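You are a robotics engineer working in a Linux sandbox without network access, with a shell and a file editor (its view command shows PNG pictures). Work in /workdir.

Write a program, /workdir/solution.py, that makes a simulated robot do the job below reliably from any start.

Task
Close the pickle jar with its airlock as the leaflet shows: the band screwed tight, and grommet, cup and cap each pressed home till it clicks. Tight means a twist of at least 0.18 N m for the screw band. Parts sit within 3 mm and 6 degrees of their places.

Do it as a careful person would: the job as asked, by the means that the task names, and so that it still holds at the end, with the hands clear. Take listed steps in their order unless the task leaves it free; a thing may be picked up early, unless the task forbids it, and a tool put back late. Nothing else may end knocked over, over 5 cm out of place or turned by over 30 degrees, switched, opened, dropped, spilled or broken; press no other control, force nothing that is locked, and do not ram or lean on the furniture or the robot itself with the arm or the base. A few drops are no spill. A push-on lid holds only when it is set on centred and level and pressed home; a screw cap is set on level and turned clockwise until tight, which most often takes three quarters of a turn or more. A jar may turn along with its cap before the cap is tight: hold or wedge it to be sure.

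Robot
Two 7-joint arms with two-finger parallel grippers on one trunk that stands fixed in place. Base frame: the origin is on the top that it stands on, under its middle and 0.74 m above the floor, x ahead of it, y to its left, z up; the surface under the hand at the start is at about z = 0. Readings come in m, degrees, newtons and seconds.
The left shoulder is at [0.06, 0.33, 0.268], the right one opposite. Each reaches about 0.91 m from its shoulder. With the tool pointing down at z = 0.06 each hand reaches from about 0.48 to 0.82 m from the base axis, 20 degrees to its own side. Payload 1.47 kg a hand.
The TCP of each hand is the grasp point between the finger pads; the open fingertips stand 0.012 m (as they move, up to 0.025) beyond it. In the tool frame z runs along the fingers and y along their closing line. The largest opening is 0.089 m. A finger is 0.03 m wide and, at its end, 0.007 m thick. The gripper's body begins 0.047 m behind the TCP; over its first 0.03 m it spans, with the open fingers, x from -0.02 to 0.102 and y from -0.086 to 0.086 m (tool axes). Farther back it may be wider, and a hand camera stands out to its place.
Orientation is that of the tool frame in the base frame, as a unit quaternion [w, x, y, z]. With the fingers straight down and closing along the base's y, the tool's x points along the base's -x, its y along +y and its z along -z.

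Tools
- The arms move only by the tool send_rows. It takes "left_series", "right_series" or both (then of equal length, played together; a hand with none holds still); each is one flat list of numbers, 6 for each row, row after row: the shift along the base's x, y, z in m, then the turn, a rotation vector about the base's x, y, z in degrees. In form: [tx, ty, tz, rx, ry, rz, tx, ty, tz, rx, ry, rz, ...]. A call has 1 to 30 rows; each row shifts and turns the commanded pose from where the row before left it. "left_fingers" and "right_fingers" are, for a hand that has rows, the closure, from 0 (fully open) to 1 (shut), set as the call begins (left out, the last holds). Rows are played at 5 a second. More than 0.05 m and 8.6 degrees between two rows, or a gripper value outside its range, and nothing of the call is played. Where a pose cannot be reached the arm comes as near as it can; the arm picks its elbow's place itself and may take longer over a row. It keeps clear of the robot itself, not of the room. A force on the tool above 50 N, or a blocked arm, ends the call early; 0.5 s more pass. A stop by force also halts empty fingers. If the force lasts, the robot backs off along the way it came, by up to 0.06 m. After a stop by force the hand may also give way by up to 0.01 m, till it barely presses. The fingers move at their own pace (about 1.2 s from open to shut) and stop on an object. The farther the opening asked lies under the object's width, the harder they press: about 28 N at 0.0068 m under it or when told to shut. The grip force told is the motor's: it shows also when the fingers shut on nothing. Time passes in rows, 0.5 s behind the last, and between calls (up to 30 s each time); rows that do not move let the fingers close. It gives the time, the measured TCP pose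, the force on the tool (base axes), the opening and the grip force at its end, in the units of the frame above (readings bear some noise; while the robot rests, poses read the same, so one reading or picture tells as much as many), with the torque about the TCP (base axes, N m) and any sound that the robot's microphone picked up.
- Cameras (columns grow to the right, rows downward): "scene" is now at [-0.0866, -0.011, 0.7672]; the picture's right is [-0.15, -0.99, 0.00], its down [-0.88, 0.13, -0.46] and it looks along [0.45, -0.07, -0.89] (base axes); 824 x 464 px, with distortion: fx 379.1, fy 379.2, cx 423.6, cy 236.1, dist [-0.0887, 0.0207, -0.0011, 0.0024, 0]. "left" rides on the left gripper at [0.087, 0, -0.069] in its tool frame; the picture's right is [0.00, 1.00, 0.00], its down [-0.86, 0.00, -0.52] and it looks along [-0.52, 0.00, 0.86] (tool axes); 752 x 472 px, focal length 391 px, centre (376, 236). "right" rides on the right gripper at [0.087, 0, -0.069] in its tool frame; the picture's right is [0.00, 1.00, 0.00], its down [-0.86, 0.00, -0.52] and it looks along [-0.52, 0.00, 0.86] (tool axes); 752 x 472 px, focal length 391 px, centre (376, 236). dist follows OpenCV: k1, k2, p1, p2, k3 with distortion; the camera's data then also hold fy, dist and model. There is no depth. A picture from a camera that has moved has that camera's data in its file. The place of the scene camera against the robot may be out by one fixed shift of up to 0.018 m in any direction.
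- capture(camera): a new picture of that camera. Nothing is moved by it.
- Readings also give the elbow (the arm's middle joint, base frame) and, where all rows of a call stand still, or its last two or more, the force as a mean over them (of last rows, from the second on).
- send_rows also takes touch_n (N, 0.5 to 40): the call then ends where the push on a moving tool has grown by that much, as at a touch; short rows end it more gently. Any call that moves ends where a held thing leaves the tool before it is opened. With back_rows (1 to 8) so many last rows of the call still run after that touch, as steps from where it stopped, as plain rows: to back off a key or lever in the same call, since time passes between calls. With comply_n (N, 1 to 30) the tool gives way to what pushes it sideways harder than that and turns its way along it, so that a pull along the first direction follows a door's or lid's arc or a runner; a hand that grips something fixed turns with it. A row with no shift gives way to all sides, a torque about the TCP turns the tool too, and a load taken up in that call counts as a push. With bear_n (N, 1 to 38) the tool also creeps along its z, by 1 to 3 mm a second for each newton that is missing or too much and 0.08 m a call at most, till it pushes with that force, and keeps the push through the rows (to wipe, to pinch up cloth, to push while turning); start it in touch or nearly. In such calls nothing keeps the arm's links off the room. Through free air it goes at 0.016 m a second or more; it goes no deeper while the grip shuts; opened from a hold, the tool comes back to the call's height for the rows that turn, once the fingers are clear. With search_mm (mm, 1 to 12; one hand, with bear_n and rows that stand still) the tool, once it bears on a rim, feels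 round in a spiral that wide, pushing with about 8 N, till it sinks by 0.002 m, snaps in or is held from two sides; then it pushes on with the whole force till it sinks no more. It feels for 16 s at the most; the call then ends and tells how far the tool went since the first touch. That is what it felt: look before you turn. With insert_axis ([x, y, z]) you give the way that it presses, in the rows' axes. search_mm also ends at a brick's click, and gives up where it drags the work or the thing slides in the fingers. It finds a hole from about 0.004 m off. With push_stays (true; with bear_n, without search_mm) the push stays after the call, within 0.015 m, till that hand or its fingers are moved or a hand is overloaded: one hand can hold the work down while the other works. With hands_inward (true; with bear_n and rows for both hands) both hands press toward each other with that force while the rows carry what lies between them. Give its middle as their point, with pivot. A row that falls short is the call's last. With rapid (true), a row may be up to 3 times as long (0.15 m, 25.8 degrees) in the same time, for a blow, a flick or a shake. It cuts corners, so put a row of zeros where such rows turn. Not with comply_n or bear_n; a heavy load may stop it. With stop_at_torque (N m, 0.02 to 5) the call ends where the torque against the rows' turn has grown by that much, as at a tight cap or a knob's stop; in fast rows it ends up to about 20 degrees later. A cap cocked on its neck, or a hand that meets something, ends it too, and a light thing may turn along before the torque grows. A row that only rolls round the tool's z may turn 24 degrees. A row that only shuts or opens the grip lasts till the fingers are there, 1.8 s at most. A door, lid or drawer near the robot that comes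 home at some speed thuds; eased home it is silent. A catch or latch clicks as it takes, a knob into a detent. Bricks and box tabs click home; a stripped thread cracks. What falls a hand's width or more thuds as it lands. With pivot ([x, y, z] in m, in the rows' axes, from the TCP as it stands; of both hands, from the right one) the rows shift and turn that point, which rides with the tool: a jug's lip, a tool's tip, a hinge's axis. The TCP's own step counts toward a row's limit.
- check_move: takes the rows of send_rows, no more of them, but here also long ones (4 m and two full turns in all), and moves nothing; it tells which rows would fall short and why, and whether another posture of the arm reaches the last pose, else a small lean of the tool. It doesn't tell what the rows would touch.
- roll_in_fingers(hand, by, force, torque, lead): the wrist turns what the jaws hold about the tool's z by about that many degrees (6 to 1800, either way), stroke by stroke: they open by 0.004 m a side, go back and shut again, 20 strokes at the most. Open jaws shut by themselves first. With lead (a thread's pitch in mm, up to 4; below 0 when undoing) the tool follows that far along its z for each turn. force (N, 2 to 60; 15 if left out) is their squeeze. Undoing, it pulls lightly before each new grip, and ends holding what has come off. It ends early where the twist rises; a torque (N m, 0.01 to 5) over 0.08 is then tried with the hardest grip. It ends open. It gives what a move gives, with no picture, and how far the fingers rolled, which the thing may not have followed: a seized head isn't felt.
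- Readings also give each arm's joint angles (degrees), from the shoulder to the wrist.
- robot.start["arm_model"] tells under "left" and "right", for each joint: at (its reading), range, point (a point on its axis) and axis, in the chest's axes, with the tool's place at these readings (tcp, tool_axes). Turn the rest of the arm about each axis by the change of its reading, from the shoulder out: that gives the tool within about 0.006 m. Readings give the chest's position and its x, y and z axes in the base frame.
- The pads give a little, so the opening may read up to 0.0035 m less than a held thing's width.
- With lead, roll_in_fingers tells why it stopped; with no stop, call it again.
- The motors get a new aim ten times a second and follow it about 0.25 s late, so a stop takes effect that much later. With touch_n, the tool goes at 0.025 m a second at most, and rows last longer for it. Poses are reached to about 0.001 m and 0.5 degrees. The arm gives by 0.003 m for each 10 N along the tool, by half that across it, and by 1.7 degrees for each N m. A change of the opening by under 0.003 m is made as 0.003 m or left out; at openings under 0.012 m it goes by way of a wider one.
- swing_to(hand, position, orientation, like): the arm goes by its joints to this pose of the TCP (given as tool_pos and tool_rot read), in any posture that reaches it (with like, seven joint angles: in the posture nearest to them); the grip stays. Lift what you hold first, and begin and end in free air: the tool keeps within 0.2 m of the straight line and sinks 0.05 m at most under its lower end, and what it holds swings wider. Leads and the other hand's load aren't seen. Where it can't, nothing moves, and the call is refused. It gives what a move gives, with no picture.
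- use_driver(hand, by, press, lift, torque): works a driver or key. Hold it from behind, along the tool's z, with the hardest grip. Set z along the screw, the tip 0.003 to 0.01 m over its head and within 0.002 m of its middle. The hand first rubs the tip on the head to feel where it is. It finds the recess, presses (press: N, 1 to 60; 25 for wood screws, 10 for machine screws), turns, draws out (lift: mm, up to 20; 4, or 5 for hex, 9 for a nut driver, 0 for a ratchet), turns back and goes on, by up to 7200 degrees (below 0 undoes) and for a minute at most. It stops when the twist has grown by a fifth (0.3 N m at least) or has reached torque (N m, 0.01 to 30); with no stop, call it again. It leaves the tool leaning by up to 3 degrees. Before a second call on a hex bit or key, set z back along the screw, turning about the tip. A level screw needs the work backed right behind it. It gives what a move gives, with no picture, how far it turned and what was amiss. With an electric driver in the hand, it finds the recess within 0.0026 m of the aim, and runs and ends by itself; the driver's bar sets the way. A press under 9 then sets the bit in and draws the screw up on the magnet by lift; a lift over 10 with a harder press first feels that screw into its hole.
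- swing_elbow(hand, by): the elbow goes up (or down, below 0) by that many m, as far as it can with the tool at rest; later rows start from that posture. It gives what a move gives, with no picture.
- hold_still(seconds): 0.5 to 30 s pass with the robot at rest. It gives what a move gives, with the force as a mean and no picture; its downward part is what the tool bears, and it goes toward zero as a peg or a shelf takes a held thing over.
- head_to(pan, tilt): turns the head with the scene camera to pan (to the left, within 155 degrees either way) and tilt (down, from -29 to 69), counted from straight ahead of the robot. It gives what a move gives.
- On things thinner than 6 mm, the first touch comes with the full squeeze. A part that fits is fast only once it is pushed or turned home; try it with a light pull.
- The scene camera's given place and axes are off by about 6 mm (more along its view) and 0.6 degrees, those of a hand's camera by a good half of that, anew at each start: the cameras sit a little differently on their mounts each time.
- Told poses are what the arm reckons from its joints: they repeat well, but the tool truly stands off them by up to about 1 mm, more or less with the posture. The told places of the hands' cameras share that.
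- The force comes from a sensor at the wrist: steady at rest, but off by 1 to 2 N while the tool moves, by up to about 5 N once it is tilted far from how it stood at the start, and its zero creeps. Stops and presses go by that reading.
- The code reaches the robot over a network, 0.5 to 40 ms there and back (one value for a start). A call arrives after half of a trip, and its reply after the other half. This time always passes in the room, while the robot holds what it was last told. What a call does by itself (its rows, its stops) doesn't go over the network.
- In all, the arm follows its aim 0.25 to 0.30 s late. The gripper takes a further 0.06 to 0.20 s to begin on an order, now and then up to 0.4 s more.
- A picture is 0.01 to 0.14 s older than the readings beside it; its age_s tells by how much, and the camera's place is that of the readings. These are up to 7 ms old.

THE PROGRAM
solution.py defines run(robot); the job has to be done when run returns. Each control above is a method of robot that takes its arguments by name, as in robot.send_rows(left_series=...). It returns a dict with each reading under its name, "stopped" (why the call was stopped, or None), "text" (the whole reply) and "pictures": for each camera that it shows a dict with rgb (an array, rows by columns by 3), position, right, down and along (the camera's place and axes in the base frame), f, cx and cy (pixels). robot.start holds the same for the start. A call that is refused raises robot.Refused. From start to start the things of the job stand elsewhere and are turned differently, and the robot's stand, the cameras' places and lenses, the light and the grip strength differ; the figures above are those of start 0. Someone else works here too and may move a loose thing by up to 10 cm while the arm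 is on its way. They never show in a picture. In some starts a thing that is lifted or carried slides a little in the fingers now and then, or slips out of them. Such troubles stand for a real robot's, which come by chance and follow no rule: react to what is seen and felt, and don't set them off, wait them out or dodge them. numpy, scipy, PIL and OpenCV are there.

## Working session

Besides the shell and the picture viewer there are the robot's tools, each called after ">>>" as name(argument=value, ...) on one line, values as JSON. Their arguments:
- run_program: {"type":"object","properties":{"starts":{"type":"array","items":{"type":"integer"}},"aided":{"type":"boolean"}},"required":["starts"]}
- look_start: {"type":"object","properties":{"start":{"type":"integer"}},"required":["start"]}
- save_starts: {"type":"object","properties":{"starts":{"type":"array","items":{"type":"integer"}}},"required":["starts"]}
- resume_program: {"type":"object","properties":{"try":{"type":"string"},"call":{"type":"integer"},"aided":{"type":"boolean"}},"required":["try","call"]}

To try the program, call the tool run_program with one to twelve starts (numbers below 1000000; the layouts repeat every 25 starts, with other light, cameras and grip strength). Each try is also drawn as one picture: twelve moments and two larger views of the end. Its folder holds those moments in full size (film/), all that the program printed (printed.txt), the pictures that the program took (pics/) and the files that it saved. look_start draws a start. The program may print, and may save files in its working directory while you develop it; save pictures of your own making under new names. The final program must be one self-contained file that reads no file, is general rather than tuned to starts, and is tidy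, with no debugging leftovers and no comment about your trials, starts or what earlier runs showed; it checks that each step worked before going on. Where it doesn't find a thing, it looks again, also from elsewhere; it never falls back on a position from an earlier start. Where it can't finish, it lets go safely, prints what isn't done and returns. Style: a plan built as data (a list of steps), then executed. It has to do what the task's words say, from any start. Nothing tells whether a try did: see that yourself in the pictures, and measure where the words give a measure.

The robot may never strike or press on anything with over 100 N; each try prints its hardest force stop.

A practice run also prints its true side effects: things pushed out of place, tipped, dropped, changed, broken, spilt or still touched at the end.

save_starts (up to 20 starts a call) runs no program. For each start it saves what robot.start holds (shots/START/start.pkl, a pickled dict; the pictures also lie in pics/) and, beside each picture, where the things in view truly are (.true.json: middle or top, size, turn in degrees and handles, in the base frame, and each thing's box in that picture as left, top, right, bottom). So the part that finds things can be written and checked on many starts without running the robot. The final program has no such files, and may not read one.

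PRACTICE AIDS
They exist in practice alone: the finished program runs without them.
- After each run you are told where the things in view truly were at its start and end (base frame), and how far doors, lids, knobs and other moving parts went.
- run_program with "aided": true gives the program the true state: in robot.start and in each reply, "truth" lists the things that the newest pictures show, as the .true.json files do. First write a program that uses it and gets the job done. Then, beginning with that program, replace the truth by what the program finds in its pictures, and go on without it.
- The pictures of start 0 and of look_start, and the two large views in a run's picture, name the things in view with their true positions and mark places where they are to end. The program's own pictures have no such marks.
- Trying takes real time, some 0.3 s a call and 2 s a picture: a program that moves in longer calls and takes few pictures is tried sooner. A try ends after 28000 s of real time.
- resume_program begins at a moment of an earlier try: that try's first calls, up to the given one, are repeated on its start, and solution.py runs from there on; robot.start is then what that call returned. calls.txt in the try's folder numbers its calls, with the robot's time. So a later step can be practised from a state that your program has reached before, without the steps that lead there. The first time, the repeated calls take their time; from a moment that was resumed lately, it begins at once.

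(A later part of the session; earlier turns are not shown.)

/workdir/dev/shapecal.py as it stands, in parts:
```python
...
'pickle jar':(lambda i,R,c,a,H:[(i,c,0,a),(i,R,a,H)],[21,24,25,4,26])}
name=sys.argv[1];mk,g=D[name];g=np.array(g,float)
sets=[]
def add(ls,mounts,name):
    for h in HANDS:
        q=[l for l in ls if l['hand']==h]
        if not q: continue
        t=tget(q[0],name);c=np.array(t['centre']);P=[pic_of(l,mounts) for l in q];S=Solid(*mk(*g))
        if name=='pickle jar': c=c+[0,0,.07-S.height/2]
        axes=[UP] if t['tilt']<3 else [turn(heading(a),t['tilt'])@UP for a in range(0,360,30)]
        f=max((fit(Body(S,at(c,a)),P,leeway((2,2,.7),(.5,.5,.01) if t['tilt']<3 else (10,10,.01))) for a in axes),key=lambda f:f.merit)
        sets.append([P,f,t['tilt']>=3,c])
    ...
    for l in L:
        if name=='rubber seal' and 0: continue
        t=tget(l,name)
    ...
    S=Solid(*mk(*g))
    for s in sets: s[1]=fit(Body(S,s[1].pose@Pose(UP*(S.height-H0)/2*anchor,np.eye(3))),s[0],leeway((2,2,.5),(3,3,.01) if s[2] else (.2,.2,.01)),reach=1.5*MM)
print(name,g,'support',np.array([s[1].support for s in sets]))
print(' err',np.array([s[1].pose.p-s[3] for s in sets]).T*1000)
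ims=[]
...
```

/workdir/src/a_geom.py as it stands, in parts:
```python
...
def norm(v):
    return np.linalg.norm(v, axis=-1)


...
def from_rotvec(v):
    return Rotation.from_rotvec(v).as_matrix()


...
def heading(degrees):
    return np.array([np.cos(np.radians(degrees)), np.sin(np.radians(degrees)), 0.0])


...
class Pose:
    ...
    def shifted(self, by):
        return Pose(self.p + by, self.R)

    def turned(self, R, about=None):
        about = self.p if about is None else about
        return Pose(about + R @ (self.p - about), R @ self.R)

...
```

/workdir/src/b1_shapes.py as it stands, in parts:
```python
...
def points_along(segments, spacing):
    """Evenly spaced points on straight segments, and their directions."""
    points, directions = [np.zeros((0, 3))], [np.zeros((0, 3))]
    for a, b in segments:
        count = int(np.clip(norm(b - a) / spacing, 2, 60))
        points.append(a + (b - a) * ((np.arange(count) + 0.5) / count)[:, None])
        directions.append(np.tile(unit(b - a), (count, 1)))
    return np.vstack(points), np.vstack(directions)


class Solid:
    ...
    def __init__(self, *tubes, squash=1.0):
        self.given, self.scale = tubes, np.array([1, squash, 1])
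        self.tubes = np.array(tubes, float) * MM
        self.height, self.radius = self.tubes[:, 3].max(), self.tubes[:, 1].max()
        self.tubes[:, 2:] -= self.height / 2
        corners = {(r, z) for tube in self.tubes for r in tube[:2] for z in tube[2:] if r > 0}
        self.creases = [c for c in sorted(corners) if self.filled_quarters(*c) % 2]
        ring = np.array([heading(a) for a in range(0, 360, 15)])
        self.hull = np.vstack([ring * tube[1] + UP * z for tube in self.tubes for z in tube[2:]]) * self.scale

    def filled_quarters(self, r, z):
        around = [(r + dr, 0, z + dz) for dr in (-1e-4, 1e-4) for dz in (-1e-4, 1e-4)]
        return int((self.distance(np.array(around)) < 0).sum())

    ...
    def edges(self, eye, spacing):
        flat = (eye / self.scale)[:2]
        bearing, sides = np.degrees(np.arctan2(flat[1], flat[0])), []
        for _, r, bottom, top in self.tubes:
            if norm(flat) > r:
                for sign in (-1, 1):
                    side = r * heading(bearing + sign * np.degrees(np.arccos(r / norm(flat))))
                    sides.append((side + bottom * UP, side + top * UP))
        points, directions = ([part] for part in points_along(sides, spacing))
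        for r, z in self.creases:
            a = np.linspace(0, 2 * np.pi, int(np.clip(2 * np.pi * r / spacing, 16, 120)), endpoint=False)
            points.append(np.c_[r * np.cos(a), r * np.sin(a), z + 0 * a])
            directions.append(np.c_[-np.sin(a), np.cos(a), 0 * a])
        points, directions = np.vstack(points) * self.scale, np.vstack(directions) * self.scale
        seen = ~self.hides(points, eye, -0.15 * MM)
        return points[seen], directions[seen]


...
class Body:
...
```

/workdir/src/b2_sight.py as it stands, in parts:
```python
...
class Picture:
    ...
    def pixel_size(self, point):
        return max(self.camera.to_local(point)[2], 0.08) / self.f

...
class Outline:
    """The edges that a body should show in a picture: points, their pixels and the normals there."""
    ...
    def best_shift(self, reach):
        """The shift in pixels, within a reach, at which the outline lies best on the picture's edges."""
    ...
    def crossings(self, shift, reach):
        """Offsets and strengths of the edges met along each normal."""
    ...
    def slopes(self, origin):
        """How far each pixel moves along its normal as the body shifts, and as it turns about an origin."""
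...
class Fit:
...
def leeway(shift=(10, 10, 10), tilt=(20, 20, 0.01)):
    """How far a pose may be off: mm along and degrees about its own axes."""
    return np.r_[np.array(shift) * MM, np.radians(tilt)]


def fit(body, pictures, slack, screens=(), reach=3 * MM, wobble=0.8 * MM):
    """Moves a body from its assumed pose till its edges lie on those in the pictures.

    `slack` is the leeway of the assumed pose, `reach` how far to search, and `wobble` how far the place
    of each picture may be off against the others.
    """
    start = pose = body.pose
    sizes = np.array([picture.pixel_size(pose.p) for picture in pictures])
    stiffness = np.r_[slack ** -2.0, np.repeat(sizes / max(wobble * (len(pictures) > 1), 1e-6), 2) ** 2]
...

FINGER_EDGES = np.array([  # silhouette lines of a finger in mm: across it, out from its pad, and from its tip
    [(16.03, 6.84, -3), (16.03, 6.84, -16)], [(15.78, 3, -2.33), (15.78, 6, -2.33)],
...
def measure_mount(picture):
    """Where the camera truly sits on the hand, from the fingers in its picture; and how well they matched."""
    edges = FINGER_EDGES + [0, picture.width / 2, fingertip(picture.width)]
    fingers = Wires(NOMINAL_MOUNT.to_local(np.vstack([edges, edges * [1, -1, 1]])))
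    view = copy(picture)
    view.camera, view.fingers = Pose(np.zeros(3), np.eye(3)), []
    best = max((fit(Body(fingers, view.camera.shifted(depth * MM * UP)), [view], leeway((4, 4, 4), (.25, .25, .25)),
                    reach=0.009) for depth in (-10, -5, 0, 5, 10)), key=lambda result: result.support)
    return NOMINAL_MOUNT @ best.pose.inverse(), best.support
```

View /workdir/tmp/a.png

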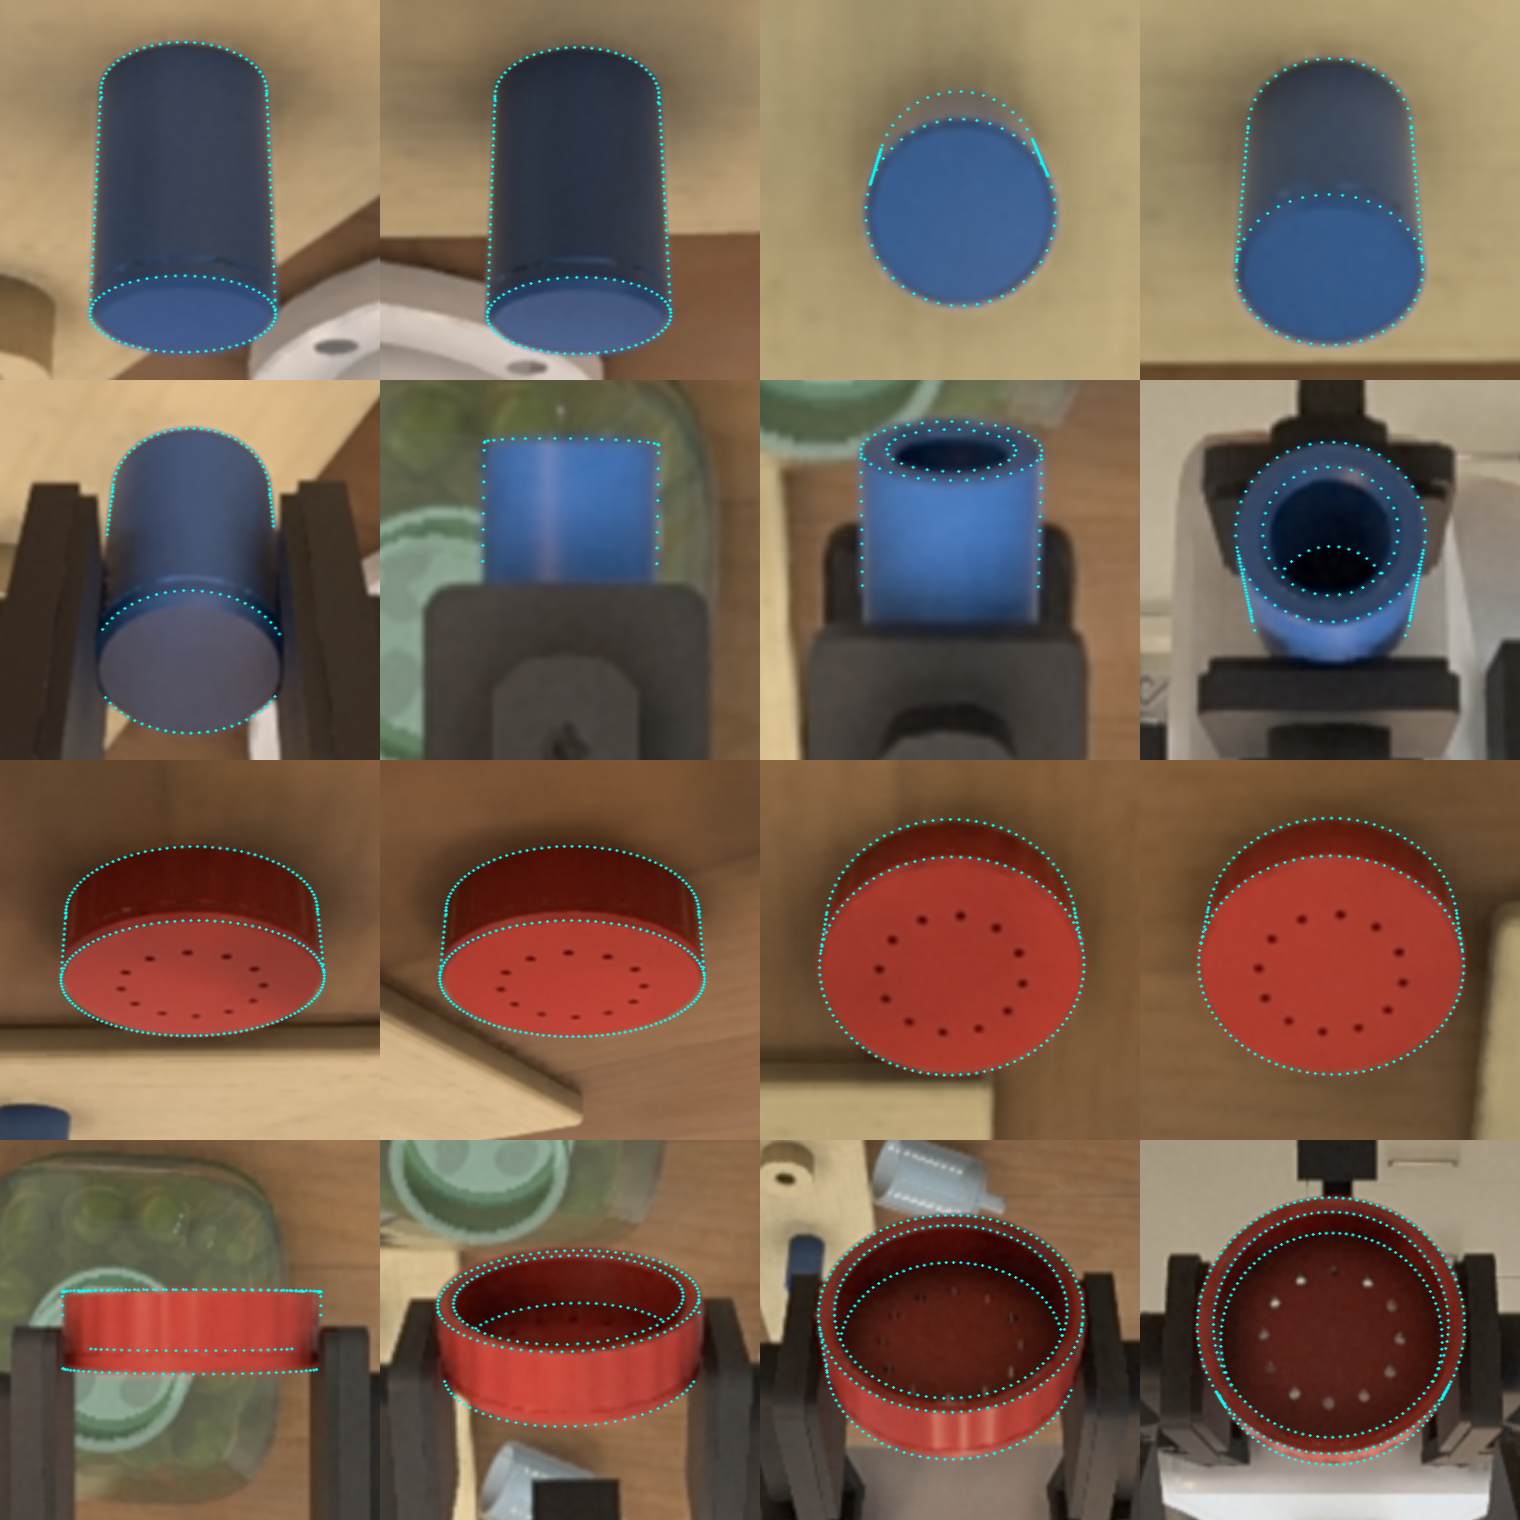

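```bash
cd /workdir; python3 - <<'E'
s=open('src/b1_shapes.py').read()
s=s.replace('''        corners = {(r, z) for tube in self.tubes for r in tube[:2] for z in tube[2:] if r > 0}
        self.creases = [c for c in sorted(corners) if self.filled_quarters(*c) % 2]
''','''        filled = {(r, z): self.filled_quarters(r, z) for r in np.unique(self.tubes[:, :2])
                  for z in np.unique(self.tubes[:, 2:]) if r > 0}
        ridges = np.array([corner for corner, count in filled.items() if count == 1])
        self.creases = [corner for corner, count in filled.items()
                        if count == 1 or count == 3 and norm(ridges - corner).min() > 1.5 * MM]
''')
s=s.replace("for dr in (-1e-4, 1e-4) for dz in (-1e-4, 1e-4)","for dr in (-2e-5, 2e-5) for dz in (-2e-5, 2e-5)")
s=s.replace('''        for _, r, bottom, top in self.tubes:
            if norm(flat) > r:
                for sign in (-1, 1):
                    side = r * heading(bearing + sign * np.degrees(np.arccos(r / norm(flat))))
                    sides.append((side + bottom * UP, side + top * UP))
''','''        for r, bottom, top in self.walls:
            if norm(flat) > r:
                for sign in (-1, 1):
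                    side = r * heading(bearing + sign * np.degrees(np.arccos(r / norm(flat))))
                    sides.append((side + bottom * UP, side + top * UP))
''')
s=s.replace('''        ring = np.array([heading(a)''','''        levels = np.unique(self.tubes[:, 2:])
        self.walls = [(self.tubes[(self.tubes[:, 2] <= a) & (self.tubes[:, 3] >= b), 1].max(), a, b)
                      for a, b in zip(levels, levels[1:]) if b - a > 1.5 * MM]
        ring = np.array([heading(a)''')
s=s.replace("int(np.clip(norm(b - a) / spacing, 2, 60))","int(np.clip(norm(b - a) / spacing, 1, 60))")
open('src/b1_shapes.py','w').write(s)

s=open('src/b2_sight.py').read()
a=s.index('def fit(');b=s.index('FINGER_EDGES')
s=s[:a]+'''def fit(body, pictures, slack, screens=(), reach=3 * MM, wobble=0.8 * MM, swell=0.1 * MM):
    """Moves a body from its assumed pose till its edges lie on those in the pictures.

    `slack` is the leeway of the assumed pose and `reach` how far to search. Each picture may be shifted
    against the others by about `wobble`, and may show the body's outline wider or narrower by `swell`.
    """
    start = pose = body.pose
    sizes = np.array([picture.pixel_size(pose.p) for picture in pictures])
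    play = np.array([wobble * (len(pictures) > 1)] * 2 + [swell]) / sizes[:, None] + 1e-4
    axes = np.eye(6 + play.size)
    axes[:3, :3] = axes[3:6, 3:6] = start.R
    prior = axes @ np.diag(np.r_[slack, play.ravel()] ** -2.0) @ axes.T
    x, found = np.zeros(len(axes)), np.zeros(0)
    for stage, widths in enumerate([(2.5, 2.5, 1.8), (2.0, 1.4, 1.0), (1.2, 0.9, 0.8), (0.8, 0.8)]):
        rows, offsets, strengths, aims = [], [], [], []
        for k, picture in enumerate(pictures):
            outline, own = Outline(Body(body.shape, pose), picture, screens), slice(6 + 3 * k, 9 + 3 * k)
            if len(outline) < 8:
                continue
            shift = outline.best_shift(reach / sizes[k])[0] if stage == 0 and reach else x[own][:2]
            offset, strength = outline.crossings(shift, 6 if stage < 2 else 3)
            spokes = outline.pixels - outline.pixels.mean(0)
            row = np.zeros((len(outline), len(x)))
            row[:, :6] = outline.slopes(pose.p)
            row[:, own] = np.c_[outline.normals, (spokes * outline.normals).sum(1) / norm(spokes).mean()]
            rows.append(row)
            offsets.append(offset + (row[:, :6] @ x[:6])[:, None])
            strengths.append(strength)
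            aims.append(row @ x + outline.normals @ (shift - x[own][:2]))
        if not rows:
            return Fit(start, 0.0, 0, np.zeros((len(pictures), 2)))
        rows, offsets, strengths, aims = (np.concatenate(a) for a in (rows, offsets, strengths, aims))
        for width in widths:
            weights = strengths * np.exp(-0.5 * ((offsets - aims[:, None]) / width) ** 2)
            chosen = np.arange(len(rows)), weights.argmax(1)
            found, weighted = weights[chosen], rows.T * weights[chosen] / (1.3 * width) ** 2
            x = np.linalg.solve(weighted @ rows + prior, weighted @ offsets[chosen])
            aims = rows @ x
        pose = start.turned(from_rotvec(x[3:6])).shifted(x[:3])
    return Fit(pose, float(found.mean()), len(found), x[6:].reshape(-1, 3)[:, :2])


'''+s[b:]
s=s.replace("reach=0.009) for depth","reach=0.009, swell=0) for depth")
open('src/b2_sight.py','w').write(s)

s=open('dev/shapecal.py').read()
a=s.index("D={");b=s.index("name=sys")
s=s[:a]+'''D={'pickle guard':(lambda R,a,r,c,:[(0,R,0,a),(0,r,0,21-c),(0,r-c,0,21)],[19.5,3,5.9,.8]),
'rubber seal':(lambda i,l,a,R,H:[(i,l,0,H),(i,R,a,H)],[17,20.4,5,24,8]),
'airlock lid':(lambda i,l,a,R,b,r,H:[(i,l,0,b),(i,R,a,b),(i,r,0,H)],[7.8,16,4,24,7,12.9,18]),
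'screw band':(lambda i,R,a,h,H:[(i,R,0,H),(h,R,a,H)],[24.8,27.4,15.3,18.3,17]),
'rubber grommet':(lambda i,s,a,R,H:[(i,s,0,H),(i,R,a,H)],[4.7,7,8,11.4,17]),
'floating bell':(lambda i,R,c,d,H:[(i,R,0,H-c),(0,R-d,28,H)],[6.7,10.4,.8,.8,31]),
'vented cap':(lambda i,R,a,c,d,H:[(i,R,0,H-c),(0,R-d,a,H)],[19.4,22,9.5,.8,.8,13]),
'airlock cup':(lambda s,a,R,i,H:[(0,s,0,a+2),(0,R,a,a+2),(i,R,a,H)],[4.3,20.3,19,16.9,68]),
'pickle jar':(lambda i,R,c,a,H:[(i,c,0,a),(i,R,0,H)],[20.6,24,24.5,3,24])}
'''+s[b:]
s=s.replace("        if name=='pickle jar': c=c+[0,0,.07-S.height/2]\n","        if name=='pickle jar': c=c+[0,0,.07-S.height/2]\n        elif t['tilt']<3: c[2]=t['foot_top_z'][0]+S.height/2\n")
s=s.replace("leeway((2,2,.7),(.5,.5,.01) if t['tilt']<3 else (10,10,.01)))","leeway((2,2,.05),(.1,.1,.01)) if t['tilt']<3 else leeway((.5,.5,.5),(10,10,.01)),swell=.3*MM)")
s=s.replace("leeway((2,2,.5),(3,3,.01) if s[2] else (.2,.2,.01)),reach=1.5*MM)","leeway((.3,.3,.3),(3,3,.01)) if s[2] else leeway((2,2,.03),(.05,.05,.01)),reach=1.5*MM)")
s=s.replace("if name=='rubber seal' and 0: continue","if name=='rubber seal' and 'hel' in l['tag']: continue")
s=s.replace("print(' err',np.array([s[1].pose.p-s[3] for s in sets]).T*1000)","""fr=[fit(Body(S,s[1].pose),s[0],leeway((5,5,5),(9,9,.01)),reach=1.5*MM) for s in sets if not s[2]]
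print(' free z',np.array([f.pose.p[2]-s[3][2] for f,s in zip(fr,[s for s in sets if not s[2]])])*1000,'tilt',np.array([f.pose.tilt for f in fr]))""")
open('dev/shapecal.py','w').write(s)
E
cd dev
(for n in 'pickle guard' 'rubber seal' 'airlock lid' 'screw band'; do python3 shapecal.py "$n"; done) > ../tmp/o1.txt 2>&1 &
(for n in 'rubber grommet' 'floating bell' 'vented cap' 'airlock cup' 'pickle jar'; do python3 shapecal.py "$n"; done) > ../tmp/o2.txt 2>&1; wait; cat ../tmp/o1.txt ../tmp/o2.txt
python3 - <<'E'
import cv2,numpy as np
ims=[cv2.imread(f'../tmp/s_{n}.png') for n in('guard','seal','lid','grommet')]
cv2.imwrite('../tmp/a.png',cv2.resize(np.vstack([np.hstack([i[:380,380:1140],i[380:,380:]]) for i in ims]),None,fx=.85,fy=.85,interpolation=cv2.INTER_AREA))
E
```

```text
pickle guard [19.59  3.12  5.9   1.46] support [0.76 0.77 0.7  0.78 0.69 0.74 0.75 0.67 0.57 0.62 0.86 0.76]
 free z [0.88 1.51 1.22 0.65] tilt [0.35 0.53 0.35 0.47]
rubber seal [17.   18.8   5.3  24.    7.49] support [0.79 0.88 0.86 0.86 0.79 0.88 0.88 0.41 0.   0.  ]
 free z [-0.27 -0.03 -0.63 -0.6  -0.36  0.12] tilt [0.07 0.9  0.17 0.26 0.28 0.08]
airlock lid [ 7.86 16.    4.3  23.94  7.   12.84 17.85] support [0.76 0.85 0.82 0.77 0.72 0.82 0.76 0.6  0.7  0.65 0.7  0.71]
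 free z [-0.56 -0.56 -0.79 -0.87 -0.37 -0.52 -0.93] tilt [0.13 0.46 0.19 0.24 0.18 0.3  0.34]
screw band [25.1  27.4  15.3  18.36 16.79] support [0.74 0.77 0.79 0.78 0.76 0.81 0.82 0.68 0.76 0.54 0.64]
 free z [-0.04 -0.11 -0.94 -0.31 -0.23 -0.21  0.14] tilt [0.2  0.32 0.51 0.76 0.49 0.3  0.39]
rubber grommet [ 4.79  6.7   8.15 11.4  16.7 ] support [0.82 0.84 0.81 0.83 0.63 0.76 0.34 0.65 0.33 0.37]
 free z [ 0.5   0.05  0.52 -0.83 -0.18] tilt [1.79 1.2  1.48 1.72 2.62]
floating bell [ 6.7  10.4   0.4   0.05 30.28] support [0.81 0.88 0.84 0.83 0.89 0.81 0.77 0.78 0.76 0.65 0.73]
 free z [-0.91 -0.57 -1.34 -0.48 -0.62 -1.49] tilt [0.54 0.16 0.34 0.47 0.24 0.45]
vented cap [19.4  22.09  9.2   1.22  0.8  13.  ] support [0.73 0.77 0.7  0.69 0.76 0.68 0.75 0.72 0.55 0.55 0.64 0.75]
 free z [0.24 0.5  0.77 0.32 0.21] tilt [0.09 0.37 0.89 0.13 0.73]
airlock cup [ 4.3  20.15 19.   18.74 68.  ] support [0.77 0.82 0.77 0.71 0.8  0.79 0.75]
 free z [] tilt []
pickle jar [20.39 23.91 23.9   3.   23.43] support [0.82 0.79 0.85 0.8  0.83 0.86 0.83 0.78 0.82 0.81 0.81 0.79 0.82 0.81]
 free z [ 0.81 -0.27  0.05 -0.01 -0.32 -0.43 -0.09 -0.12  0.58 -0.17  0.12 -0.89  0.52 -0.29] tilt [0.14 0.12 0.08 0.16 0.11 0.06 0.39 0.14 0.47 0.19 0.01 0.33 0.17 0.24]
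```

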